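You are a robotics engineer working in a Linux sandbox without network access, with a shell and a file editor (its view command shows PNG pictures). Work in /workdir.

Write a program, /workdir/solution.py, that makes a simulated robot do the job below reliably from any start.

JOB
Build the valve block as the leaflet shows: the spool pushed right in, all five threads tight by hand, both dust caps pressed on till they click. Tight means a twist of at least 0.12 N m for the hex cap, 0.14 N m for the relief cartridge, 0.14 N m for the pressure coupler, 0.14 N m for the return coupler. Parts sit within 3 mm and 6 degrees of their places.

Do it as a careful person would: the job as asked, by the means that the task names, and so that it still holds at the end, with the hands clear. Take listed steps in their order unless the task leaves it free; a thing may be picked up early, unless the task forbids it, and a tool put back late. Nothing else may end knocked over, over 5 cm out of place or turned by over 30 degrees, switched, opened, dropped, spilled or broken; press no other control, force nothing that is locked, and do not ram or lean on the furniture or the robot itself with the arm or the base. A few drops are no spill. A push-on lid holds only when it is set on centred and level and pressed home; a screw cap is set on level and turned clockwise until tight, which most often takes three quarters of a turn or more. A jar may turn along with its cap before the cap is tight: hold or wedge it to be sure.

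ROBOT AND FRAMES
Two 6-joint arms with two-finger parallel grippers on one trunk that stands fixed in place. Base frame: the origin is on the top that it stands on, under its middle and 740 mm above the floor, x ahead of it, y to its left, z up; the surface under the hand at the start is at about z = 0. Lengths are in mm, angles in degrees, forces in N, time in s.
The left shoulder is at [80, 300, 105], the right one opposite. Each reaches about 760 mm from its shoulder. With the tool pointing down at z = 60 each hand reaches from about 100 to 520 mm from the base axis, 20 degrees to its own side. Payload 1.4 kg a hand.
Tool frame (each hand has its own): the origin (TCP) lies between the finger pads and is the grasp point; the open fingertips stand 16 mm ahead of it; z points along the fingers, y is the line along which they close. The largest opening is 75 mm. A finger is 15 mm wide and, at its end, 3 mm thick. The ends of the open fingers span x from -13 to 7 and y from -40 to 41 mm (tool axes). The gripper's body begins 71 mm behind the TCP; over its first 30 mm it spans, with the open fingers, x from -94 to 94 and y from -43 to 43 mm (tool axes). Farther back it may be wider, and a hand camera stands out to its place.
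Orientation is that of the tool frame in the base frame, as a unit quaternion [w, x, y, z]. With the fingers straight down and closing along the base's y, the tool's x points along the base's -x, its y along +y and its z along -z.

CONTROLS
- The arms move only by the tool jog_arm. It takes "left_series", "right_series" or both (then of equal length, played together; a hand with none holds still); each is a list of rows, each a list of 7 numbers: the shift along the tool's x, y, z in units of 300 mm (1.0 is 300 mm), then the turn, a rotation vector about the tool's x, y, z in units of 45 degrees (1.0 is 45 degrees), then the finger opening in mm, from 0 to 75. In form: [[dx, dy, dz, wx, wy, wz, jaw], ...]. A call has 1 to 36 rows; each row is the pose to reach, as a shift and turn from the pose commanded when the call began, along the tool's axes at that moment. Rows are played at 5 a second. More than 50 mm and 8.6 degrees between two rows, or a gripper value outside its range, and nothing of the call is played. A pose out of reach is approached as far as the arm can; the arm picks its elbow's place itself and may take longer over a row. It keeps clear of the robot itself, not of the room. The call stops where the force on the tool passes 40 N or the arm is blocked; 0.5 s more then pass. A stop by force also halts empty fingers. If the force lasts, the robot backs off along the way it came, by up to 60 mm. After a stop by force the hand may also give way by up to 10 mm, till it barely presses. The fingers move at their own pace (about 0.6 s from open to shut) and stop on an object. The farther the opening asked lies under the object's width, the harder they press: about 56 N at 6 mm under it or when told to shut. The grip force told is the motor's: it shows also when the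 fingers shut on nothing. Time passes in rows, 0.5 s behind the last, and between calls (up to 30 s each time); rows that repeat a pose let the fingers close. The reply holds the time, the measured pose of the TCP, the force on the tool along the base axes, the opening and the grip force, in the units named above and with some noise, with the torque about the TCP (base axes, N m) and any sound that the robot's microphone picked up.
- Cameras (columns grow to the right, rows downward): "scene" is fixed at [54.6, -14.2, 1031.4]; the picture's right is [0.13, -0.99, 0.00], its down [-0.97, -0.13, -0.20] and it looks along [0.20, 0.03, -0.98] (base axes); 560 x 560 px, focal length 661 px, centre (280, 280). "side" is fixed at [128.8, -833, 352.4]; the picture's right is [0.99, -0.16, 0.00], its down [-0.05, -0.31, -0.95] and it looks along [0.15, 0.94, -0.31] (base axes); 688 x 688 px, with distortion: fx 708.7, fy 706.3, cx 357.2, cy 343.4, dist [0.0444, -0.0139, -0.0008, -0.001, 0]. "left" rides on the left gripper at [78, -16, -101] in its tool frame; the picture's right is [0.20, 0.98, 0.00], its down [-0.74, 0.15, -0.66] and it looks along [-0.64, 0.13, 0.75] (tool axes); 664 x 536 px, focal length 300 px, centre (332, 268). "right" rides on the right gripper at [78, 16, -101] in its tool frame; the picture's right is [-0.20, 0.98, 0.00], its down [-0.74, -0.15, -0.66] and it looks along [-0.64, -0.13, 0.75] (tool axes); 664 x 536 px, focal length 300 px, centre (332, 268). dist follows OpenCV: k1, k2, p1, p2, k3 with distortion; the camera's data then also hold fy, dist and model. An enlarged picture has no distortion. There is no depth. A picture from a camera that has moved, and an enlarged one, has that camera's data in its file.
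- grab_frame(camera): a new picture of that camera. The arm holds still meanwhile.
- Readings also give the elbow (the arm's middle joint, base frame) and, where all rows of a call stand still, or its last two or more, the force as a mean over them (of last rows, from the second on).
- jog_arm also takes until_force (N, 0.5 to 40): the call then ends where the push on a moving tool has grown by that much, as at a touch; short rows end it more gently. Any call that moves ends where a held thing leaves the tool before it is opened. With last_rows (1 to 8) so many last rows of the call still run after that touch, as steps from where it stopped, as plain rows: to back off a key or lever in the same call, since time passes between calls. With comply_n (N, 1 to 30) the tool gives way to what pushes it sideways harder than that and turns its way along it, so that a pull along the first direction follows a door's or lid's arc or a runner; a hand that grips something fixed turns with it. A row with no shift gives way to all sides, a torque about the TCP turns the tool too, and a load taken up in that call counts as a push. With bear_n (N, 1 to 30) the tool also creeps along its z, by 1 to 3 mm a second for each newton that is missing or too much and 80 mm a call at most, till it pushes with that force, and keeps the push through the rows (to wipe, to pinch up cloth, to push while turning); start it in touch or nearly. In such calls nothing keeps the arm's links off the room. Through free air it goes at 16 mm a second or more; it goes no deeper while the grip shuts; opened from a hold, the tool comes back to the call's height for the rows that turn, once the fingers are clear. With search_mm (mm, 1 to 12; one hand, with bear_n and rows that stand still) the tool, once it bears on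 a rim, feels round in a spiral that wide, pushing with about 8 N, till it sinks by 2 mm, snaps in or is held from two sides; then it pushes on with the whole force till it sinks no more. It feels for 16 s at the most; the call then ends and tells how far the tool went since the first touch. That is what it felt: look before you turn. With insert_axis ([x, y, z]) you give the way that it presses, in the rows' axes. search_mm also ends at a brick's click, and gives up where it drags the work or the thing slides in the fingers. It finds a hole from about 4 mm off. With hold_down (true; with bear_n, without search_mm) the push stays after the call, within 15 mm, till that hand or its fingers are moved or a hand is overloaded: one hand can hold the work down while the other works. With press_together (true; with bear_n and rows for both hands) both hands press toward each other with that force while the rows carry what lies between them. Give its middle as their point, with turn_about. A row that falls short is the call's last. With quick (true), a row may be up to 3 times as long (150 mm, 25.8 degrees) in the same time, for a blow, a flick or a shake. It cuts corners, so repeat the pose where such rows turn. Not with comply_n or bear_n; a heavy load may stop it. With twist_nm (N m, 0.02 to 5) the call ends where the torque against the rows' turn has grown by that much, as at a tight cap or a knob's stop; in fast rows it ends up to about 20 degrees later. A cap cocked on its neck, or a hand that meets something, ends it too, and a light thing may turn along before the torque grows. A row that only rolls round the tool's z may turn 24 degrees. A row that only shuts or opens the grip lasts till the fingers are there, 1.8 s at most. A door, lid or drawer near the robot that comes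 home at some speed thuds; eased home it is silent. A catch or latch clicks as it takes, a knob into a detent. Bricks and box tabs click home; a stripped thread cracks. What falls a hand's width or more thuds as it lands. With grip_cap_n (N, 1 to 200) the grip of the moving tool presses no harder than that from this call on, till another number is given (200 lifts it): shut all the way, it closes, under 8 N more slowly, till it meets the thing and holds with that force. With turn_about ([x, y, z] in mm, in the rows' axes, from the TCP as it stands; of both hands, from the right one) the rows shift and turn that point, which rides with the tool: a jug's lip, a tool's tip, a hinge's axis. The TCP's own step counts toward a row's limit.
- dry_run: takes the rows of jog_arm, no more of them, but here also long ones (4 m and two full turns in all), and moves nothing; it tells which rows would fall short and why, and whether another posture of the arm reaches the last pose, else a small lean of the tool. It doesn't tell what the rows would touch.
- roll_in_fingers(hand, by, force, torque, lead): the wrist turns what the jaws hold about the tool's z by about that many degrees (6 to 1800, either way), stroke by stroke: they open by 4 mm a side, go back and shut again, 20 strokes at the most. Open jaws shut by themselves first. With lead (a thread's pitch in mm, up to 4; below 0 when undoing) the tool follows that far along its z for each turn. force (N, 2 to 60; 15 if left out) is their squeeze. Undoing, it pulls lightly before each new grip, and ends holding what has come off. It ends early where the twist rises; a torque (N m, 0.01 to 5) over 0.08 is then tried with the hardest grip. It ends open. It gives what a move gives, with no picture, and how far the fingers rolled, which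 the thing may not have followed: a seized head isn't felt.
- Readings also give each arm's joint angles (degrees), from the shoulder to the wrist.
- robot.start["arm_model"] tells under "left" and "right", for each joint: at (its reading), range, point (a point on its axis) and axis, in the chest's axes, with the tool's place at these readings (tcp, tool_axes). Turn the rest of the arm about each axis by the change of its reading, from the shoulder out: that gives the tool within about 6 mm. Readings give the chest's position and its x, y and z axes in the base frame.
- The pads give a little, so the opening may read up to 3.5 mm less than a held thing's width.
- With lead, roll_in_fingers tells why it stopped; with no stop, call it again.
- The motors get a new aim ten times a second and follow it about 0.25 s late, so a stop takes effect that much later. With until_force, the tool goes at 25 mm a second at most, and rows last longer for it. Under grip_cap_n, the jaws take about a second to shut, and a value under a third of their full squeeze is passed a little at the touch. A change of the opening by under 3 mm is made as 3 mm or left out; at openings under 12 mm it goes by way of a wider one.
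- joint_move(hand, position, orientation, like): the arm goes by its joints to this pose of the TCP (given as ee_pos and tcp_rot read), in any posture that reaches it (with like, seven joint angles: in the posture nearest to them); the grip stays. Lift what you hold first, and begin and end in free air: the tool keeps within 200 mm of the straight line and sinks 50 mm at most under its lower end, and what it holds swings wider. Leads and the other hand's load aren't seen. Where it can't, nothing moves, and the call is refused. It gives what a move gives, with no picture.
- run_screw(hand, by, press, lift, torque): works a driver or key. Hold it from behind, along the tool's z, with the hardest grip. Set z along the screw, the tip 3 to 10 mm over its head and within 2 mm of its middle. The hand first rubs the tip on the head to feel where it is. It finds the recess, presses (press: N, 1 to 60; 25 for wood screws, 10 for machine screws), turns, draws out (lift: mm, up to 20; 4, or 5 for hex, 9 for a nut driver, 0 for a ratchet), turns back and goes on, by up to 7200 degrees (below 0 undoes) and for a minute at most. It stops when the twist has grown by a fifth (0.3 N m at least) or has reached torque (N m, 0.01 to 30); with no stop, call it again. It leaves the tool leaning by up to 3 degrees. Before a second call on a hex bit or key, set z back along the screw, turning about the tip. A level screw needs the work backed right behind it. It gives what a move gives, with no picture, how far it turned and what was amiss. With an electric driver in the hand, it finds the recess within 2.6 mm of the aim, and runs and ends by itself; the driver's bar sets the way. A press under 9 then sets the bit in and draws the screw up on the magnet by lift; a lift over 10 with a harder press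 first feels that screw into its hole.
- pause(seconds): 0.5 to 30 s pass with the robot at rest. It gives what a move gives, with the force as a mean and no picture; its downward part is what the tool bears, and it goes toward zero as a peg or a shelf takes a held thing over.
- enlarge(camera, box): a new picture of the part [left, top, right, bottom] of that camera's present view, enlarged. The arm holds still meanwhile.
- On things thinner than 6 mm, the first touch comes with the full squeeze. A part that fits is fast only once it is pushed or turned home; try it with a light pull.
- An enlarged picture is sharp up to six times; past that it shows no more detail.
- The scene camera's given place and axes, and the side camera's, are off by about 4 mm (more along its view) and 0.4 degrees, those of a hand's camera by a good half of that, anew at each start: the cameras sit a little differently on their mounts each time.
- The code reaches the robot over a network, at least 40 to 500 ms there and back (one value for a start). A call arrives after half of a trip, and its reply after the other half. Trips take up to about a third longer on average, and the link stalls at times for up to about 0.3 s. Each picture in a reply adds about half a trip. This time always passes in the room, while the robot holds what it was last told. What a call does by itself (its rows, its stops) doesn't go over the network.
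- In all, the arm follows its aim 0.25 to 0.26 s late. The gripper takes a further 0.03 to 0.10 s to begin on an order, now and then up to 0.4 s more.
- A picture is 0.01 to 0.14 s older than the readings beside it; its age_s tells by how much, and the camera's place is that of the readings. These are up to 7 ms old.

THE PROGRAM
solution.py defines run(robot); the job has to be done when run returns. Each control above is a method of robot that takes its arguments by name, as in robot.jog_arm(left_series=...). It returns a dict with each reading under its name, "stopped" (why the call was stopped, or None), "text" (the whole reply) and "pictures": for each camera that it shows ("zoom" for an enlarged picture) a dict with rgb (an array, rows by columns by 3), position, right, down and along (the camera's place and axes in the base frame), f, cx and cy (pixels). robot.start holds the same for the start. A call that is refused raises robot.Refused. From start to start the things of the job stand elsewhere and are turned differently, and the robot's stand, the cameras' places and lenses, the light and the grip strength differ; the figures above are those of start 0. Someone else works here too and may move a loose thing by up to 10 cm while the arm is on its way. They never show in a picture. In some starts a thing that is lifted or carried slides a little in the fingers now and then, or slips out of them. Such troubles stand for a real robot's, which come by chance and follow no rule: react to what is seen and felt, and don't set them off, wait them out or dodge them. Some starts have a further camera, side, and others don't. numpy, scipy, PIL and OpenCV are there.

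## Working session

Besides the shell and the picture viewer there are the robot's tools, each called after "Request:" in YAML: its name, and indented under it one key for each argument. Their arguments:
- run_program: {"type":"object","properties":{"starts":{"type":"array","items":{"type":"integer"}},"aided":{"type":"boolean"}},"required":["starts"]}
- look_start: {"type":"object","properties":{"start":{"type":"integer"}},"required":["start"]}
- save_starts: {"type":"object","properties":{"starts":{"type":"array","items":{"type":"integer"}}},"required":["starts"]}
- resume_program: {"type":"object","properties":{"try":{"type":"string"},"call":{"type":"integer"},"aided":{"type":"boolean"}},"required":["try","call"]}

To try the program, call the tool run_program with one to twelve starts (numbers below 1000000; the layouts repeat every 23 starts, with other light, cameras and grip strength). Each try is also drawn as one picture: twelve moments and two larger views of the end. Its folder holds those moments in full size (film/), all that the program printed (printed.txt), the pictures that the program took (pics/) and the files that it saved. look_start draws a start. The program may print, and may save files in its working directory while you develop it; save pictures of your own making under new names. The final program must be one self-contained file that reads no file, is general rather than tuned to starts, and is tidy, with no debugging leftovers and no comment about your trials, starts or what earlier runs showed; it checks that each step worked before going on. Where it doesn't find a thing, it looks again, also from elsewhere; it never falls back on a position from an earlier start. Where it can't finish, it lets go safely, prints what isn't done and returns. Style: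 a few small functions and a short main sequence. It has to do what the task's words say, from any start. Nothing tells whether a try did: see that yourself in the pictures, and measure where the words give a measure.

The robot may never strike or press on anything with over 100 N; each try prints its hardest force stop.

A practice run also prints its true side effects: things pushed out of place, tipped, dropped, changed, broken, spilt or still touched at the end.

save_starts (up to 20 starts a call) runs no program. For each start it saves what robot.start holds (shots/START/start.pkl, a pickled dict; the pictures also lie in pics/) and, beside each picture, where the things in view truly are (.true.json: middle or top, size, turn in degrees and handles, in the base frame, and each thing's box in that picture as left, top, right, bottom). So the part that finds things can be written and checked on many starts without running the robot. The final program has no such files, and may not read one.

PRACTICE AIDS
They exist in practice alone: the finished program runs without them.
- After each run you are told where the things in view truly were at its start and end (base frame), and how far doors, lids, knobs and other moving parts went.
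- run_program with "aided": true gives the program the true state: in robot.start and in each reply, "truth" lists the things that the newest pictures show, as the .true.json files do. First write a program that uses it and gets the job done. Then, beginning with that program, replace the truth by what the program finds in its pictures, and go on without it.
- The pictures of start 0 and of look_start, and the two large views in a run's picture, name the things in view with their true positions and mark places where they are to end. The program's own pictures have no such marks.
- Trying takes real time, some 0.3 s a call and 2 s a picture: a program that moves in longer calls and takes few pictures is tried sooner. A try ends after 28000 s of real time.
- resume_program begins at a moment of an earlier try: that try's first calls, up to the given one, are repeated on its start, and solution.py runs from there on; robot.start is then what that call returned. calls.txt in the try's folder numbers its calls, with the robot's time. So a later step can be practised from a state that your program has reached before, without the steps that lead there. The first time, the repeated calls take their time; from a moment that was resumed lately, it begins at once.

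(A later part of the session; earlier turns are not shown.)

```bash
cd /workdir; cat src/c_kinematics.py src/d_arm.py src/e_shapes.py
```

```text
# ---------------------------------------------------------------- the arm's build

JOINTS = [0, 1, 3, 4, 5, 6]  # places of the six joints among the seven readings
AXES = np.array([Z, Y, Y, Y, X, Z])
LINKS = np.array([[0, 0, 0], [20, 0, 104.8], [0, 0, 264.1], [-60.2, 0, 244.9], [0, 0, 74], [0, 0, 0]])
TOOL = pose((44, 0, 166.25))
MASSES = [(1, 1.5, (0, 0, 132)), (2, 1.0, (-50, 0, 122)), (3, 0.5, (-30, 0, 50)), (5, 1.3, (0, 0, 55))]
FRICTION = np.array([0.25, 0.55, 0.5, 0.33, 0.33, 0.33])  # degrees by which a joint trails its aim
BACKLASH = np.array([0.17, 0, 0, 0, 0.07, 0.05])
STIFFNESS = np.array([1.4, 1.4, 1.4, 0.17, 0.17, 0.17])  # N m a degree
BODY_CORNERS = np.array(list(itertools.product((-100, 9), (-65, 65), (-200, -56))))
TIP = 16  # the fingertips' lead on the TCP


def chain(q):
    """Frames of the six links and the tool, on the arm's foot, for joint angles (..., 6)."""
    steps = pose(LINKS, AXES * q[..., None])
    frames = list(itertools.accumulate(np.moveaxis(steps, -3, 0), np.matmul))
    return np.stack(frames + [frames[-1] @ TOOL], -3)


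def unchain(tool):
    """Joint angles that put the tool at these poses; NaN where it is out of reach."""
    wrist = (tool @ inv(TOOL))[..., :3, 3]
    yaw = np.arctan2(wrist[..., 1], wrist[..., 0])
    r = spin(Z, -np.degrees(yaw)) @ tool
    pitch = np.arctan2(r[..., 0, 2], r[..., 2, 2]) % (2 * np.pi)
    out = norm(wrist[..., :2]) - LINKS[1, 0] - LINKS[4, 2] * np.sin(pitch)
    up = wrist[..., 2] - LINKS[1, 2] - LINKS[4, 2] * np.cos(pitch)
    upper, fore = norm(LINKS[2:4])
    cosine = (out ** 2 + up ** 2 - upper ** 2 - fore ** 2) / (2 * upper * fore)
    bend = np.arccos(np.where(np.abs(cosine) < 0.995, cosine, np.nan))
    shoulder = np.arctan2(out, up) - np.arctan2(fore * np.sin(bend), upper + fore * np.cos(bend))
    elbow = bend - np.arctan2(LINKS[3, 0], LINKS[3, 2])
    sway, roll = -np.arcsin(np.clip(r[..., 1, 2], -1, 1)), np.arctan2(r[..., 1, 0], r[..., 1, 1])
    return np.degrees(np.stack([yaw, shoulder, elbow, pitch - shoulder - elbow, sway, roll], -1))


def leverage(frames, point):
    """Axes of the joints, and how far a point on the tool moves for a radian of each."""
    axes = (frames[..., :6, :3, :3] @ AXES[..., None])[..., 0]
    return axes, np.cross(axes, point[..., None, :] - frames[..., :6, :3, 3])


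def own_weight(q):
    """Torque of the arm's weight on each joint, N m."""
    frames, torque = chain(q), 0
    for link, mass, middle in MASSES:
        moves = leverage(frames, carry(frames[..., link, :, :], np.array([middle]))[..., 0, :])[1]
        torque = torque - 0.00981 * mass * moves[..., 2] * (np.arange(6) <= link)
    return torque


def finger_outline(opening):
    """Points on the surface of both fingers, in the tool's frame."""
    # per station along the finger: z, heel's x, thickness
    stations = [(16, -6, 2), (12, -9, 4), (6, -14, 5), (0, -19, 6.5), (-8, -26, 8), (-18, -38, 11),
                (-30, -56, 15), (-42, -74, 19), (-55, -98, 22)]
    points = [(x, side * (opening / 2 + y), z) for z, heel, thick in stations for side in (-1, 1)
              for x, y in ((6.5, 0), (6.5, thick), (heel / 2 + 3, thick), (heel, 0), (heel, thick * 0.6))]
    return np.array(points)


def body_balls(side):
    """Balls (link, middle, radius) that cover the arm behind the fingers; link 6 is the tool."""
    balls = [(6, (x, y, -73), 17) for x in (-88, -60, -30, -2) for y in (-40, -14, 14, 40)]
    balls += [(6, (-44, 0, z), 33) for z in (-105, -135, -165)]
    balls += [(6, (88, side * 18, -112), 18), (6, (50, side * 12, -118), 9), (6, (15, side * 7, -121), 9)]
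    balls += [(3, (-70, 0, 72), 42), (3, (-40, 0, 72), 38), (3, (0, 0, 35), 38)]
    balls += [(2, (-60, 0, z), 38) for z in (245, 195, 145, 95, 45)]
    balls += [(1, (0, 0, z), 42) for z in (264, 210, 160, 110, 60)]
    balls += [(0, (20, 0, 105), 42), (0, (0, 0, 65), 42), (0, (0, 0, 25), 44)]
    return [np.array(column) for column in zip(*balls)]


# ---------------------------------------------------------------- one arm

# What a calibration finds: joint offsets, sag per N m, the foot's pose and the camera's seat.
ERROR_MEAN = np.r_[np.zeros(6), 0, 0.04, 0.08, 0.2, 0.6, 0, 0, 0, 0, 0, -0.4, 0, np.zeros(6)]
ERROR_SPREAD = np.r_[[2.5] * 6, 1e-3, 0.03, 0.08, 0.2, 0.5, 1e-3, 20, 20, 20, 0.6, 0.6, 1e-3, [2.5] * 3, [0.25] * 3]


class Arm:
    """Moves one arm by its calibrated model, and keeps track of what it was last told."""

    def __init__(self, robot, name):
        self.robot, self.name = robot, name
        self.side = 1 if name == "right" else -1
        self.signs = np.array([self.side, 1, 1, 1, self.side, self.side])
        model = robot.start["arm_model"][name]
        self.foot = pose(model["point"][0] * (X + Y))
        self.limits = np.sort([self.angles(ends) for ends in np.transpose(model["range"])], 0)
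        self.balls = body_balls(self.side)
        self.prior = np.array([ERROR_MEAN, ERROR_SPREAD])
        self.errors, self.fix, self.sightings = ERROR_MEAN, np.eye(4), []
        self.part, self.hold = None, None  # what it holds, and that part's pose in the tool's frame
        self.opening, self.joints, self.clicked = 75.0, self.angles(model["at"]), False
        self.read(robot.start)
        self.mount = inv(self.read_pose(self.q)) @ Picture(robot.start["pictures"][name]).camera
        self.resync()

    def angles(self, readings):
        return (np.array(readings)[JOINTS] - [0, 0, 0, 0, 90, 0]) * self.signs

    def read_pose(self, q):
        return self.foot @ chain(q)[..., 6, :, :]

    def read(self, reply):
        """Takes in a reply; the TCP's place sharpens the coarser joint readings."""
        self.reply = reply
        q = self.angles(reply[self.name + "_joint angles"])
        frames = self.foot @ chain(q)
        moves = np.radians(leverage(frames, frames[6, :3, 3])[1])
        miss = reply[self.name + "_ee_pos"] - frames[6, :3, 3]
        self.q = q + moves @ np.linalg.solve(moves.T @ moves + 8 * np.eye(3), miss)
        self.joints = np.clip(self.joints, self.q - BACKLASH, self.q + BACKLASH)
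        self.width = reply[self.name + "_opening"]
        self.clicked |= any("heard" in line and "snap" in line for line in reply["text"].splitlines())

    def resync(self):
        """Tells the arm to stay where it is, so that its aim is known again."""
        self.aim, self.strained = np.clip(self.q, self.limits[0] + 1, self.limits[1] - 1), np.zeros(6)
        tool = self.read_pose(self.aim)
        x, y, z, w = Rotation.from_matrix(tool[:3, :3]).as_quat().tolist()
        with contextlib.suppress(self.robot.Refused):
            self.read(self.robot.joint_move(hand=self.name, position=tool[:3, 3].tolist(), orientation=[w, x, y, z],
                                            like=self.reply[self.name + "_joint angles"]))
            return #dbg
        log("!! resync refused", self.q) #dbg

    def frames(self, q, errors=None):
        """Where the links truly are at these readings."""
        errors = self.errors if errors is None else errors
        foot = self.foot @ pose(errors[12:15], errors[15:18])
        return foot @ chain(q + errors[:6] + errors[6:12] * own_weight(q))

    def ball_middles(self, frames):
        links, middles, _ = self.balls
        return carry(frames[..., links, :, :], middles[:, None])[..., 0, :]

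    def screens(self):
        """The fingers and the gripper's body, as they stand in the camera's way."""
        fingers = finger_outline(self.width + 1)
        bodies = fingers[fingers[:, 1] > 0], fingers[fingers[:, 1] < 0], BODY_CORNERS
        return [ConvexHull(carry(self.tool(), corners)).equations for corners in bodies]

    def seat(self, errors=None):
        """The camera's pose in the tool's frame."""
        errors = self.errors if errors is None else errors
        return pose(errors[18:21], errors[21:24]) @ self.mount

    def tool(self):
        return self.fix @ self.frames(self.joints)[6]

    def holds(self):
        """Whether the fingers stand as far apart as they do on its part."""
        return self.part is not None and -4 < self.width - self.part.shape.girth < 6

    def load(self):
        """Points on the part that it holds, in the tool's frame."""
        return carry(self.hold, self.part.shape.hull[::3]) if self.part else np.zeros((0, 3))

    def solve(self, tools):
        """Readings at which the tool truly has these poses."""
        foot = self.fix @ self.foot @ pose(self.errors[12:15], self.errors[15:18])
        q = unchain(inv(foot) @ tools) - self.errors[:6]
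        return q - self.errors[6:12] * own_weight(q)

    def learn(self, block, seen, info):
        """Refits the model to one more picture, in which the block at its known place seemed to be at seen."""
        top = pose(BLOCK * Z)
        doubt = inv(info + 1e-3 * np.eye(6)) + np.diag([0.35] * 3 + [0.12] * 3) ** 2
        self.sightings.append((self.joints, inv(seen @ top) @ self.tool() @ self.seat(), np.linalg.cholesky(inv(doubt)).T))
        q, cameras, weights = map(np.array, zip(*self.sightings))

        def misses(errors):
            off = twist(cameras @ inv(self.frames(q, errors)[:, 6] @ self.seat(errors)) @ block @ top)
            off = (weights @ off[..., None]).ravel()
            return np.r_[off / (1 + (off / 3) ** 2) ** 0.25, (errors - self.prior[0]) / self.prior[1]]

        self.errors = least_squares(misses, self.errors, x_scale=self.prior[1], max_nfev=12).x
        self.fix = np.eye(4)

    def leeway(self, q):
        """Degrees to the nearest joint stop; negative out of reach."""
        return np.nan_to_num(np.minimum(q - self.limits[0], self.limits[1] - q).min(-1), nan=-99)

    def send(self, aims, opening=None, **options):
        """Plays joint aims, one a row. Tells whether twist_nm ended them; any other stop is a setback."""
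        self.opening = self.opening if opening is None else float(np.clip(opening, 0, 75))
        ends = np.vstack([self.aim, aims])
        steps = twist(inv(self.read_pose(ends[:-1])) @ self.read_pose(ends[1:]))
        splits = np.maximum(norm(steps[:, :3]) / 45, norm(steps[:, 3:]) / 8).astype(int) + 1
        aims = np.vstack([np.linspace(a, b, n + 1)[1:] for a, b, n in zip(ends, aims, splits)])
        for first in range(0, len(aims), 36):
            part = aims[first:first + 36]
            steps = inv(self.read_pose(self.aim)) @ self.read_pose(part)
            rows = [[*row, self.opening] for row in (twist(steps) / ([300] * 3 + [45] * 3)).tolist()]
            try:
                self.read(self.robot.jog_arm(**{self.name + "_series": rows}, **options))
                self.aim, stop = part[-1], self.reply["stopped"]
            except self.robot.Refused as refusal:
                stop = str(refusal)
                log("!! refused", stop, self.aim, self.q, ends[:3]) #dbg
            if stop or "heard" in self.reply["text"]: log("    stop:", str(stop)[:150], [l for l in self.reply["text"].splitlines() if "heard" in l]) #dbg
            if not stop and (np.abs(self.aim - self.q) > np.abs(self.strained) + 4).any(): log("!! short", self.aim, self.q, self.strained, self.reply["text"][:300].replace("\n", "|")) #dbg
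            if stop or (np.abs(self.aim - self.q) > np.abs(self.strained) + 8).any():
                self.resync()
                if stop and "torque" in stop:
                    return True
                raise Setback(f"the {self.name} arm was stopped: {stop or 'it fell short'}")
        return False

    def follow(self, path, opening=None, push=np.zeros(3), **options):
        """Goes through these postures, aiming ahead of each joint by its friction.

        A push (N) at the TCP, or a load, takes a further lead, as the joints are springs."""
        push = push + (self.part.shape.weight * Z if self.part else 0)
        aims, last, lead = [], self.joints, self.aim - self.strained - self.joints
        for q in path:
            lead = np.clip(lead + 4 * (q - last), -FRICTION - BACKLASH, FRICTION + BACKLASH)
            aims.append(q + lead)
            last = q
        frames = self.frames(np.array(path))
        strained = leverage(frames, frames[:, 6, :3, 3])[1] @ push / 1000 / STIFFNESS
        share = np.minimum(np.arange(1, len(path) + 1) / min(len(path), 3), 1)[:, None]
        aims, self.strained = aims + share * strained + (1 - share) * self.strained, strained[-1]
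        return self.send(aims, opening, **options)

    def glide(self, tool, step=20.0, opening=None):
        """Moves the tool in a straight line, by so many mm a row."""
        now = self.tool()
        way = twist(inv(now) @ tool)
        path = self.solve(between(now, tool, int(max(norm(way[:3]) / step, norm(way[3:]) / 6)) + 1))
        if self.leeway(path).min() < -1:
            raise Setback(f"the {self.name} arm can't follow that line")
        self.follow(path, opening)

    def rise(self, height=35.0):
        """Goes straight up, by that much or as far as it can."""
        path = self.solve(pose(np.arange(1, height // 5 + 1)[:, None] * 5 * Z) @ self.tool())
        self.follow([self.joints, *path[np.minimum.accumulate(self.leeway(path)) > 0]])

    def settle(self, tool, within=0.5, point=np.zeros(3), weights=(1, 1, 0.5)):
        """Creeps up on a pose till a point on the tool is that near to its place."""
        goal = self.solve(tool)
        for _ in range(8):
            now = self.tool()
            if norm((carry(tool, point[None]) - carry(now, point[None]))[0] * weights) < within:
                return
            axes, moves = leverage(self.frames(self.joints), carry(now, point[None])[0])
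            miss, lead = goal - self.joints, self.aim - self.q
            share = np.r_[(carry(tool, point[None]) - carry(now, point[None]))[0], 0]
            wrist = np.where(np.abs(miss[3:]) > 0.25, miss[3:], 0)
            arm = np.linalg.lstsq(np.radians(moves[:3].T), share[:3] - np.radians(wrist @ moves[3:]), rcond=1e-2)[0]
            miss = np.r_[arm, wrist]
            way = np.sign(miss)
            taut = np.maximum(way * lead, 0.8 * FRICTION) + BACKLASH - way * (self.q - self.joints)
            self.send([np.where(np.abs(miss) > 0.035, self.q + miss + way * taut, self.aim)])

    def grip(self, opening, force=200):
        self.send([self.aim], opening, grip_cap_n=force)

    def let_go(self, opening):
        """Eases off, then opens the fingers."""
        self.follow([self.joints])
        self.part = None
        self.grip(opening)

    def look(self, point=None, width=None):
        """A picture from the hand; with a point, so many mm about it, enlarged."""
        camera = self.tool() @ self.seat()
        if point is None:
            return Picture(self.robot.grab_frame(camera=self.name)["pictures"][self.name], camera, self.screens())
        whole = Picture(self.robot.start["pictures"][self.name], camera)
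        reply = self.robot.enlarge(camera=self.name, box=whole.box(point, width))
        return Picture(reply["pictures"]["zoom"], camera, self.screens())


# ---------------------------------------------------------------- the parts' shapes

STEEL, BLACK, BRASS, YELLOW, RED, BLUE = range(6)
ROUND, HEX = 0, 1


class Shape:
    """A turned part, standing on its frame's origin as it does in the block."""

    def __init__(self, name, rests, waist, *sections):
        """rests: the tilts at which it can lie. waist: how low the fingertips come on it.

        Sections, from the foot up: length, radius (to the flats), finish, form, bevels below and above."""
        self.name, self.rests, self.waist, rows, z = name, rests, waist, [], 0
        for length, radius, finish, form, below, above in sections:
            ends = (z + 1e-3, radius - below), (z + below + 2e-3, radius), (z + length - above - 1e-3, radius)
            rows += [(*end, finish, form) for end in ends + ((z + length, radius - above),)]
            z += length
        self.z, self.r, self.finish, self.form = np.array(rows).T
        self.length, self.widest = z, (self.r * (1 + 0.155 * self.form)).max()
        self.girth, self.flats = 2 * self.radius(waist + 5, 30), np.interp(waist + 5, self.z, self.form) > 0.5
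        self.weight = 1.9e-4 * np.diff(self.z) @ self.r[1:] ** 2 if self.finish.max() < RED else 0
        self.hull = self.surface(self.z[:, None], np.arange(0, 360, 30)).reshape(-1, 3)
        self.hull = self.hull[ConvexHull(self.hull).vertices]

    def middle(self, place):
        return place[..., :3, 3] + place[..., :3, 2] * self.length / 2

    def radius(self, z, angle, flats=None):
        """Flats face the frame's y axis."""
        corner = 1 / np.cos(np.radians(angle % 60 - 30)) - 1
        return (np.interp(z, self.z, self.r, -1, -1) if flats is None else flats) * (1 + np.interp(z, self.z, self.form) * corner)

    def surface(self, z, angle, flats=None):
        r = self.radius(z, angle, flats)
        return np.stack([r * np.cos(np.radians(angle)), r * np.sin(np.radians(angle)), z + 0 * r], -1)

    def in_sight(self, points, eye):
        """Which of its points the part doesn't hide itself."""
        rays = points[:, None] + np.geomspace(0.7, 50, 22)[:, None] * unit(eye - points)[:, None]
        angles = np.degrees(np.arctan2(rays[..., 1], rays[..., 0]))
        return (norm(rays[..., :2]) > self.radius(rays[..., 2], angles) - 0.05).all(1)

    def edges(self, eye):
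        """Points and tangents of the rims and outlines that show from there."""
        rims = self.z[np.r_[True, np.hypot(np.diff(self.z), np.diff(self.r)) > 0.3]][:, None]
        angles = np.arange(5, 360, 10)
        points = [self.surface(rims, angles)]
        tangents = [self.surface(rims, angles + 5) - self.surface(rims, angles - 5)]
        z = np.arange(0.6, self.length, 0.8)
        z = z[np.abs(z[:, None] - self.z).min(1) > 0.25]
        hexagon = np.interp(z, self.z, self.form) > 0.5
        touch = np.arccos(np.minimum(self.radius(z[~hexagon], 30) / (norm(eye[:2]) + 1e-6), 1))[:, None] * [-1, 1]
        for heights, angles in (z[~hexagon], np.degrees(np.arctan2(eye[1], eye[0]) + touch)), (z[hexagon], np.arange(6) * 60):
            points.append(self.surface(heights[:, None], angles))
            tangents.append(8 * (self.surface(heights[:, None] + 0.1, angles) - points[-1]))
        points, tangents = (np.vstack([v.reshape(-1, 3) for v in lists]) for lists in (points, tangents))
        shown = self.in_sight(points, eye)
        return points[shown], tangents[shown]

    @functools.lru_cache(4000)
    def aspect(self, *sight):
        """How it looks from afar: edges and their tangents, its skin and the finishes there, and points just outside."""
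        view = np.linalg.svd([sight])[2][::-1].T
        points, tangents = self.edges(250 * unit(np.array(sight)) + self.length / 2 * Z)
        apart = np.unique((points @ view[:, :2] / 1.2).round() @ (1000, 1), return_index=True)[1]
        z, r = np.r_[0, self.z, self.length], np.r_[0, self.r, 0]
        way = np.r_[0, np.hypot(np.diff(z), np.diff(r)).cumsum()]
        z, r = (np.interp(np.arange(0.5, way[-1]), way, v)[:, None] for v in (z.clip(self.z[0]), r))
        skin = self.surface(z, np.arange(0, 360, 6), r).reshape(-1, 3)
        skin = skin[np.argsort(-skin @ sight)]
        cells = (skin @ view[:, :2] / 1.6).round().astype(int) + 80
        skin = skin[np.unique(cells @ (1000, 1), return_index=True)[1]]
        mask = np.zeros((160, 160), np.uint8)
        mask[tuple(cells.T)] = 1
        around = (np.argwhere(cv2.dilate(mask, None) > mask) - 80) * 1.6
        around = np.insert(around, 2, (skin @ view[:, 2]).mean(), 1) @ view.T
        return points[apart], tangents[apart], skin, self.finish[np.searchsorted(self.z, skin[:, 2] - 1e-4)].astype(int), around

    def resting(self, tilt, yaw):
        """Its pose on the plane z = 0, with its middle over the origin."""
        place = spin(Z, yaw) @ spin(X, tilt) @ pose(-self.length / 2 * Z)
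        return pose(-carry(place, self.hull)[:, 2].min() * Z) @ place


POPPET = Shape("poppet", (0, 90, 180), 8, (5.8, 7.55, STEEL, ROUND, 3.4, 0), (1, 7.55, BLACK, ROUND, 0, 0),
               (6, 7.55, STEEL, ROUND, 0, 0), (1, 7.55, BLACK, ROUND, 0, 0), (4.2, 7.55, STEEL, ROUND, 0, 0.6))
SPRING = Shape("spring", (0, 90, 30), 6, (0.01, 5, BRASS, ROUND, 0, 0), *[(3, 7, BRASS, ROUND, 0, 0)] * 5,
               (0.01, 5, BRASS, ROUND, 0, 0))
HEX_CAP = Shape("hex cap", (0, 64, 180), 11, (9, 7.4, BLACK, ROUND, 1, 0), (10, 11, BLACK, HEX, 1, 1))
CARTRIDGE = Shape("relief cartridge", (90,), 43, (4, 8.4, STEEL, ROUND, 1, 0), (2.2, 8.9, BLACK, ROUND, 0, 0),
                  (5.8, 8.4, STEEL, ROUND, 0, 0), (8, 9.3, STEEL, ROUND, 0, 0), (14, 13, STEEL, HEX, 1, 0.7),
                  (14, 9, STEEL, ROUND, 0, 0), (10, 9.5, YELLOW, ROUND, 0, 1.5))
PRESSURE = Shape("pressure coupler", (90,), 31.5, (10, 6.4, STEEL, ROUND, 1, 0), (12, 12, STEEL, HEX, 1, 1),
                 (7, 11, STEEL, ROUND, 0, 1), (6, 8, STEEL, ROUND, 0, 0), (2.5, 8, BLACK, ROUND, 0, 0),
                 (6.5, 8, STEEL, ROUND, 0, 1.5))
RETURN = Shape("return coupler", (90,), 40, (10, 8.4, BRASS, ROUND, 1, 0), (12, 13.5, BRASS, HEX, 1.2, 0.6),
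               (17, 12, BRASS, ROUND, 0, 0), (15, 14.4, BRASS, ROUND, 0.6, 0.6), (0.01, 9, BRASS, ROUND, 0, 0))
SPOOL = Shape("spool", (90,), 87, (14, 7, STEEL, ROUND, 1, 0), *[(6, 4.7, STEEL, ROUND, 0, 0), (12, 7, STEEL, ROUND, 0, 0)] * 2,
              (6, 4.7, STEEL, ROUND, 0, 0), (14, 7, STEEL, ROUND, 0, 0), (4, 10, STEEL, ROUND, 0, 0.5),
              (10, 5, STEEL, ROUND, 0, 0), (22, 12, BLACK, ROUND, 2, 2))
RED_CAP = Shape("red dust cap", (0, 90, 180), 7, (0.01, 8.5, RED, ROUND, 0, 0), (18, 11.9, RED, ROUND, 0, 1))
BLUE_CAP = Shape("blue dust cap", (0, 61, 180), 12, (10, 7.5, BLUE, ROUND, 1, 0), (12, 12.9, BLUE, ROUND, 0, 1))
SHAPES = POPPET, SPRING, HEX_CAP, CARTRIDGE, PRESSURE, RETURN, SPOOL, RED_CAP, BLUE_CAP


class Part:
    """A part as it was last seen: how well it matched as a whole (score), and how well its edges were met."""

    def __init__(self, shape, place, score=1):
        self.shape, self.place, self.score = shape, place, score
        self.met, self.fitted, self.tries = 1, False, 0

    def trust(self):
        """How surely it is there; less for each vain try to take it."""
        return self.met * np.sqrt(max(self.score, 0)) * 0.75 ** self.tries

    def middle(self):
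        return self.shape.middle(self.place)

    def screen(self):
        return ConvexHull(carry(self.place, self.shape.hull)).equations

    def solid(self):
        radius, length = self.shape.widest, self.shape.length
        return solid(self.place @ pose(length / 2 * Z), (2 * radius, 2 * radius, length), radius)

    def overlaps(self, other):
        """Whether, seen from above, the middle of one lies on the other."""
        return any(distance(a.middle() * (X + Y) + b.middle() * Z, [b.solid()]) < 4 for a, b in ((self, other), (other, self)))
```

```bash
cd /workdir; cat src/f_block.py src/g_parts.py
```

```text
# ---------------------------------------------------------------- seeing the block

def block_edges(eye):
    """Edges on the block that face the eye: points, tangents (brighter on their right), channel, chamfer's foot."""
    edges = []
    angles = np.linspace(0, 2 * np.pi, 40, endpoint=False)
    ring = np.c_[np.cos(angles), np.sin(angles), 0 * angles]
    for x, y, radius in PORTS.values():
        edges.append((ring * radius + (x, y, BLOCK[2]), ring, 0, -0.8 * (ring + Z)))
    for channel, (port, radius) in enumerate(RINGS.items(), 1):
        middle = (*PORTS[port][:2], BLOCK[2])
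        edges += [(ring * (radius + side * 1.25) + middle, -side * ring, channel, 0 * ring) for side in (-1, 1)]
    for out, along in ((X, Y), (-X, Y), (Y, X), (-Y, X)):
        points = (out / 2 + np.linspace(-0.46, 0.46, 40)[:, None] * along + Z) * BLOCK - 0.5 * out
        edges.append((points, np.tile(-out, (40, 1)), 0, np.tile(0.5 * (out - Z), (40, 1))))
    edges = [(points, np.cross(Z, normals), channel, feet) for points, normals, channel, feet in edges]
    if unit(eye - BORE[:3, 3])[0] > 0.6:
        turn = BORE[:3, :3].T
        edges += [(carry(BORE, 8.3 * ring), np.cross(Z, ring) @ turn, 0, -0.8 * (ring + Z) @ turn)] * 2
    points, tangents, channels, feet = zip(*edges)
    return np.vstack(points), np.vstack(tangents), np.repeat(channels, 40), np.vstack(feet)


def block_channels(rgb):
    """Brightness, redness and blueness."""
    return np.stack([rgb.min(-1), rgb[..., 0] - rgb[..., 1], rgb[..., 2] - rgb[..., 0]], -1)


def fit_block(picture, block, spread):
    """Fits the block's pose to a picture, from a guess that is good to about spread (mm, degrees).

    Returns the pose, the information on its twist, and the share of the edges in view that were met."""
    points, tangents, channels, feet = block_edges((inv(block) @ picture.camera)[:3, 3])
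    image = block_channels(blur(picture.rgb, 0.7))
    prior, guess = np.repeat(spread, 3) ** -2.0, block @ pose(BLOCK * Z)
    top, points = guess, points - BLOCK * Z
    scale = picture.focal[0] / norm(top[:3, 3] - picture.camera[:3, 3])
    for reach in np.maximum(np.geomspace(min(2.5 * spread[0], 6) * scale, 0.8 * scale, 7), 2):
        pixels, across = crosswise(picture, carry(top, points), tangents @ top[:3, :3].T)
        steps = np.arange(-reach - 1, reach + 1.1, 0.5)
        values = sample(image, pixels[:, None] + steps[:, None] * across[:, None])[np.arange(len(points)), :, channels]
        place, height = peak(values[:, 2:] - values[:, :-2])
        miss = steps[1] + place / 2
        to_foot = ((picture.project(carry(top, points + feet)) - pixels) * across).sum(1)
        miss = np.where(np.abs(miss - to_foot) < np.abs(miss), miss - to_foot, miss)
        in_view = picture.shows(pixels, reach) & ~picture.hides(carry(top, points))
        slopes, noise, step = pull(picture, top, points, across), max(reach / 6, 0.3), np.zeros(6)
        for _ in range(5):
            weights = in_view * (height > 4) / (noise ** 2 + (miss - slopes @ step) ** 2) / 10
            info = slopes.T * weights @ slopes
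            step = np.linalg.solve(info + np.diag(prior), slopes.T @ (weights * miss) - prior * twist(inv(guess) @ top))
        top = top @ pose(step[:3], step[3:])
    met = in_view & (height > 4) & (np.abs(miss - slopes @ step) < 2 * noise)
    return top @ pose(-BLOCK * Z), info, met.sum() / max(in_view.sum(), 150)


def spot_block(picture, around, span, turns):
    """Searches a square of the bench for the block's top. Returns its match (0 to 1) and pose."""
    cell = 2.0
    axis = np.arange(-span, span + 1, cell)
    grid = np.stack(np.meshgrid(axis, axis, [BLOCK[2]]), -1)[:, :, 0]
    pixels = picture.project(carry(around, grid))
    rgb = sample(blur(picture.rgb, 0.8), pixels)
    plan = block_channels(rgb) / (blur(rgb.mean(-1), 6)[..., None] + 30)
    plan = (plan - blur(plan, 3)) * picture.shows(pixels)[..., None]
    best = (0, around)
    for turn in turns:
        local = carry(spin(Z, -turn), np.stack(np.meshgrid(*[np.arange(-90, 91, cell)] * 2, [0]), -1)[:, :, 0])[..., :2]
        pattern = (np.abs(local) < BLOCK[:2] / 2).all(-1)[..., None] * np.array([0.6, 0.1, -0.1])
        for x, y, radius in PORTS.values():
            pattern[norm(local - (x, y)) < radius, 0] = 0
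        for port, colour in zip(RINGS, ((0.2, 0.9, -0.9), (0.2, -0.1, 0.7))):
            pattern[np.abs(norm(local - PORTS[port][:2]) - RINGS[port]) < 1.5] = colour
        pattern = blur(pattern.astype(np.float32), 0.8)
        pattern -= blur(pattern, 3)
        mask = (np.abs(local) < BLOCK[:2] / 2 + 2).all(-1).astype(np.float32)
        energy = cv2.matchTemplate((blur(plan, 0.6) ** 2).sum(-1), mask, cv2.TM_CCORR) + 1
        pattern *= mask[..., None]
        match = cv2.matchTemplate(blur(plan, 0.6), pattern, cv2.TM_CCORR) / np.sqrt(energy * (pattern ** 2).sum())
        _, score, _, (col, row) = cv2.minMaxLoc(match)
        if score > best[0]:
            best = score, around @ pose((axis[col] + 90, axis[row] + 90, 0), Z * turn)
    return best


def spot_leaflet(pictures, block):
    """Finds the foot of the leaflet behind the block: a bright sheet with darker things around it."""
    share = np.linspace(-0.47, 0.47, 20)[:, None]
    sides = [((out / 2 + share * along + Z / 2) * LEAFLET, out) for out, along in ((X, Z), (-X, Z), (Z, X), (-Z, X))]
    images = [blur(np.log(picture.rgb[..., 0] + 20), 1.5) for picture in pictures]

    def contrast(feet, band):
        for picture, image in zip(pictures, images):
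            inner, outer = (picture.project(carry(feet @ LEAN, np.vstack([rim + way * out for rim, out in sides])))
                            for way in (-band, band))
            yield ((sample(image, inner) - sample(image, outer)).clip(-0.4, 0.4) * picture.shows(outer)).mean(1)

    best, spread = np.array([0, 200, 0]), np.array([80, 40, 10])
    for batches, band in (8, 12), (2, 8), (1, 5), (1, 4):
        tries = best + spread * RANDOM.normal(size=(1500 * batches, 3))
        feet = block @ pose(tries * (X + Y), tries * Z)
        score = np.concatenate([sum(contrast(batch, band)) for batch in np.split(feet, batches)])
        best, spread = tries[score.argmax()], spread / 3
    log("leaflet", best, score.max()) #dbg
    return feet[score.argmax()]


# ---------------------------------------------------------------- seeing the parts

def grain(image):
    """The direction of an image's edges as doubled angles; faint edges count nearly as much as strong ones."""
    slope = cv2.Sobel(image, cv2.CV_32F, 1, 0) + 1j * cv2.Sobel(image, cv2.CV_32F, 0, 1)
    energy = (np.abs(slope) ** 2).sum(-1)
    field = (slope ** 2).sum(-1) / (energy + 12 * np.quantile(energy, 0.3) + 1e-6)
    return np.dstack([field.real, field.imag]).astype(np.float32)


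def doubled(normals):
    return np.stack([normals[..., 0] ** 2 - normals[..., 1] ** 2, 2 * normals[..., 0] * normals[..., 1]], -1)


def outline(picture, shape, place):
    """Points and tangents, in its own frame, of a part's edges that show in a picture."""
    points, tangents = shape.edges((inv(place) @ picture.camera)[:3, 3])
    shown = picture.shows(picture.project(carry(place, points))) & ~picture.hides(carry(place, points))
    return points[shown], tangents[shown]


def agreement(picture, field, places, points, tangents):
    """How well (0 to 1) a part's edges at these places run with a picture's grain."""
    turned = tangents @ np.swapaxes(places[..., :3, :3], -1, -2)
    pixels, across = crosswise(picture, carry(places, points), turned)
    return np.maximum((sample(field, pixels) * doubled(across)).sum(-1), 0) @ norm(tangents) / max(norm(tangents).sum(), 40)


def fit_part(picture, shape, guess, spread, axes=np.eye(4), wide=False):
    """Fits a part's pose to a picture. spread: how far its middle may be off, as a twist in these axes.

    A wide fit starts from the best of many guesses. Returns the pose, and how well its edges are met."""
    middle, prior = pose(shape.middle(guess), twist(axes)[3:]), np.array(spread, float) ** -2
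    scale = picture.focal[0] / norm(middle[:3, 3] - picture.camera[:3, 3])
    image = blur(np.sqrt(picture.rgb), max(0.1 * scale, 0.8))
    field, steps = grain(image), np.linspace(-2, 2, 41)

    def refine(frame, inner):
        for reach in np.geomspace(1.5, 0.3, 6):
            place = frame @ inner
            points, tangents = outline(picture, shape, place)
            pixels, across = crosswise(picture, carry(place, points), tangents @ place[:3, :3].T)
            lines = pixels[:, None] + reach * scale * steps[:, None] * across[:, None]
            change = norm(sample(image, lines + across[:, None]) - sample(image, lines - across[:, None]))
            crest = np.pad((change[:, 1:-1] >= change[:, 2:]) & (change[:, 1:-1] >= change[:, :-2]), ((0, 0), (1, 1)))
            merit = crest * change ** 2 / (change ** 2 + 0.3 ** 2) * np.exp(-steps ** 2 / 2)
            slopes, misses = pull(picture, frame, carry(inner, points), across) / scale, reach * steps[merit.argmax(1)]
            step = np.zeros(6)
            for _ in range(5):
                weights = merit.max(1) / ((reach / 3) ** 2 + (misses - slopes @ step) ** 2) / 15
                step = np.linalg.solve(slopes.T * weights @ slopes + np.diag(prior),
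                                       slopes.T @ (weights * misses) - prior * twist(inv(middle) @ frame))
            frame = frame @ pose(step[:3], step[3:])
        met = agreement(picture, field, frame @ inner, *outline(picture, shape, frame @ inner))
        return met - 0.003 * prior @ twist(inv(middle) @ frame) ** 2, frame @ inner

    fits = []
    for roll in (0, 20, 40) if wide and shape.form.any() else (0,):
        inner = inv(middle) @ guess @ spin(Z, roll)
        fits.append(refine(middle, inner))
        if wide:
            tries = RANDOM.normal(0, spread, (2000, 6))
            frames = middle @ pose(tries[:, :3], tries[:, 3:])
            edges = (some[::2] for some in outline(picture, shape, middle @ inner))
            merits = agreement(picture, blur(field, 0.3 * scale), frames @ inner, *edges)
            fits += [refine(frame, inner) for frame in frames[np.argsort(-merits)[:2]]]
    return max(fits, key=lambda fit: fit[0])[::-1]


def tints(rgb, usual):
    """How well each pixel goes with each finish; usual is the bench's brightness."""
    red, green, blue = np.moveaxis(np.log(rgb + 10), -1, 0)
    redness, blueness = red - green, blue - green
    grey = np.exp(-(redness / 0.35) ** 2 - (blueness / 0.2) ** 2)
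    dark = np.clip(1 - 3 * (green - np.log(usual + 10)), 0, 1)
    return np.dstack([grey, grey * dark, -5 * blueness - 0.75, -2.5 * blueness - 1, 3 * redness - 0.6, 5 * blueness - 0.5]).clip(0, 1)


class Overhead(Picture):
    """The surroundings of a point as the same camera would see them looking straight down, cell mm a pixel.

    Its maps tell how well each pixel goes with each finish, and with edges in eight directions."""

    def __init__(self, picture, point, span, cell):
        eye, axis = picture.camera[:3, 3], np.arange(-span, span, cell / 2)
        smooth = blur(picture.rgb, max(0.3 * cell * picture.focal[0] / norm(eye - point), 0.7))
        rgb = sample(smooth, picture.project(point + axis[:, None] * X - axis[:, None, None] * Y))
        cx, cy = (span + (eye - point)[:2] * (1, -1)) / cell + 0.5
        super().__init__({"rgb": rgb[::2, ::2], "f": (eye - point)[2] / cell, "cx": cx, "cy": cy}, pose(eye, X * 180))
        edges = grain(np.sqrt(rgb)) @ doubled(spin(Z, np.arange(8) * 22.5)[:, :2, 0]).T
        maps = np.dstack([tints(rgb, np.median(picture.rgb[::8, ::8, 1])), np.maximum(edges, 0.35 * edges)])
        self.maps, self.cell = np.moveaxis(blur(maps.astype(np.float32), 0.8)[::2, ::2], -1, 0).copy(), cell

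    def match(self, shape, place, reach=0):
        """The best match of a part within so many mm of a place, and where it lies; large parts count more."""
        n, sight = int(reach / self.cell), unit((self.camera[:3, 3] - shape.middle(place)) @ place[:3, :3])
        points, tangents, skin, finishes, around = shape.aspect(*(sight * (6 if n else 500)).round())
        windows = np.lib.stride_tricks.sliding_window_view(self.maps, (2 * n + 1,) * 2, (1, 2))

        def gather(points, channels):
            cols, rows = (self.project(carry(place, points)) - n).round().astype(int).clip(0, windows.shape[1] - 1).T
            return windows[channels, rows, cols]

        runs = (self.project(carry(place, points + tangents)) - self.project(carry(place, points))) * self.cell
        channels = 6 + (np.arctan2(runs[:, 0], -runs[:, 1]) / np.pi * 8).round().astype(int) % 8
        lengths = np.maximum(norm(runs), 1.1).astype(np.float32)
        edges = np.tensordot(lengths, gather(points, channels), 1) / np.sqrt(150 * lengths.sum())
        rarity = 1 / (np.bincount(finishes)[finishes] + np.float32(15))
        inside = np.tensordot((rarity / rarity.sum()).astype(np.float32), gather(skin, finishes), 1)
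        outside = gather(around, np.bincount(finishes).argmax()).mean(0)
        unusual = place[2, 2] < -0.9 or 0.8 < place[2, 2] < 0.93
        score = edges * inside * (1 - 0.8 * outside) * (0.8 if unusual else 1)
        row, col = np.unravel_index(score.argmax(), score.shape)
        return score.max(), pose(((col - n) * self.cell, (n - row) * self.cell, 0)) @ place


def guess_parts(picture, point, reach, cell):
    """Ways in which a part may rest near a point, the likeliest first."""
    plan, guesses = Overhead(picture, point + 10 * Z, reach + 60, cell), []
    for shape in SHAPES:
        rim = int((60 - shape.length / 2) / cell)
        if plan.maps[int(shape.finish.max()), rim:-rim, rim:-rim].max() > 0.4:
            for tilt in shape.rests:
                for yaw in np.arange(0, 360 if tilt % 180 else 60 if shape.flats else 1, 10 * cell):
                    guesses.append(Part(shape, *plan.match(shape, pose(point) @ shape.resting(tilt, yaw), reach)[::-1]))
    return sorted(guesses, key=lambda part: -part.score)


def recognise(picture, point):
    """The part that a close picture shows at a point of its support."""
    rivals, fine = [], Overhead(picture, point + 10 * Z, 75, 0.5)
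    for part in guess_parts(picture, point, 16, 1):
        alike = [other.place[:3, 2] @ part.place[:3, 2] for other in rivals if other.shape is part.shape]
        if len(rivals) < 9 and len(alike) < 6 and max(alike, default=0) < 0.9:
            rivals.append(part)
    for part in rivals:
        part.place, part.met = fit_part(picture, part.shape, part.place, (2, 2, 2, 4, 4, 6))
        part.score = fine.match(part.shape, part.place)[0]
    log("    rivals", [(p.shape.name[:4], int(np.degrees(np.arccos(p.place[2, 2]))), round(float(p.score), 2), round(float(p.trust()), 2)) for p in sorted(rivals, key=lambda p: -p.score)[:3]]) #dbg
    return max(rivals, key=lambda part: part.score, default=Part(POPPET, pose(point), 0))
```

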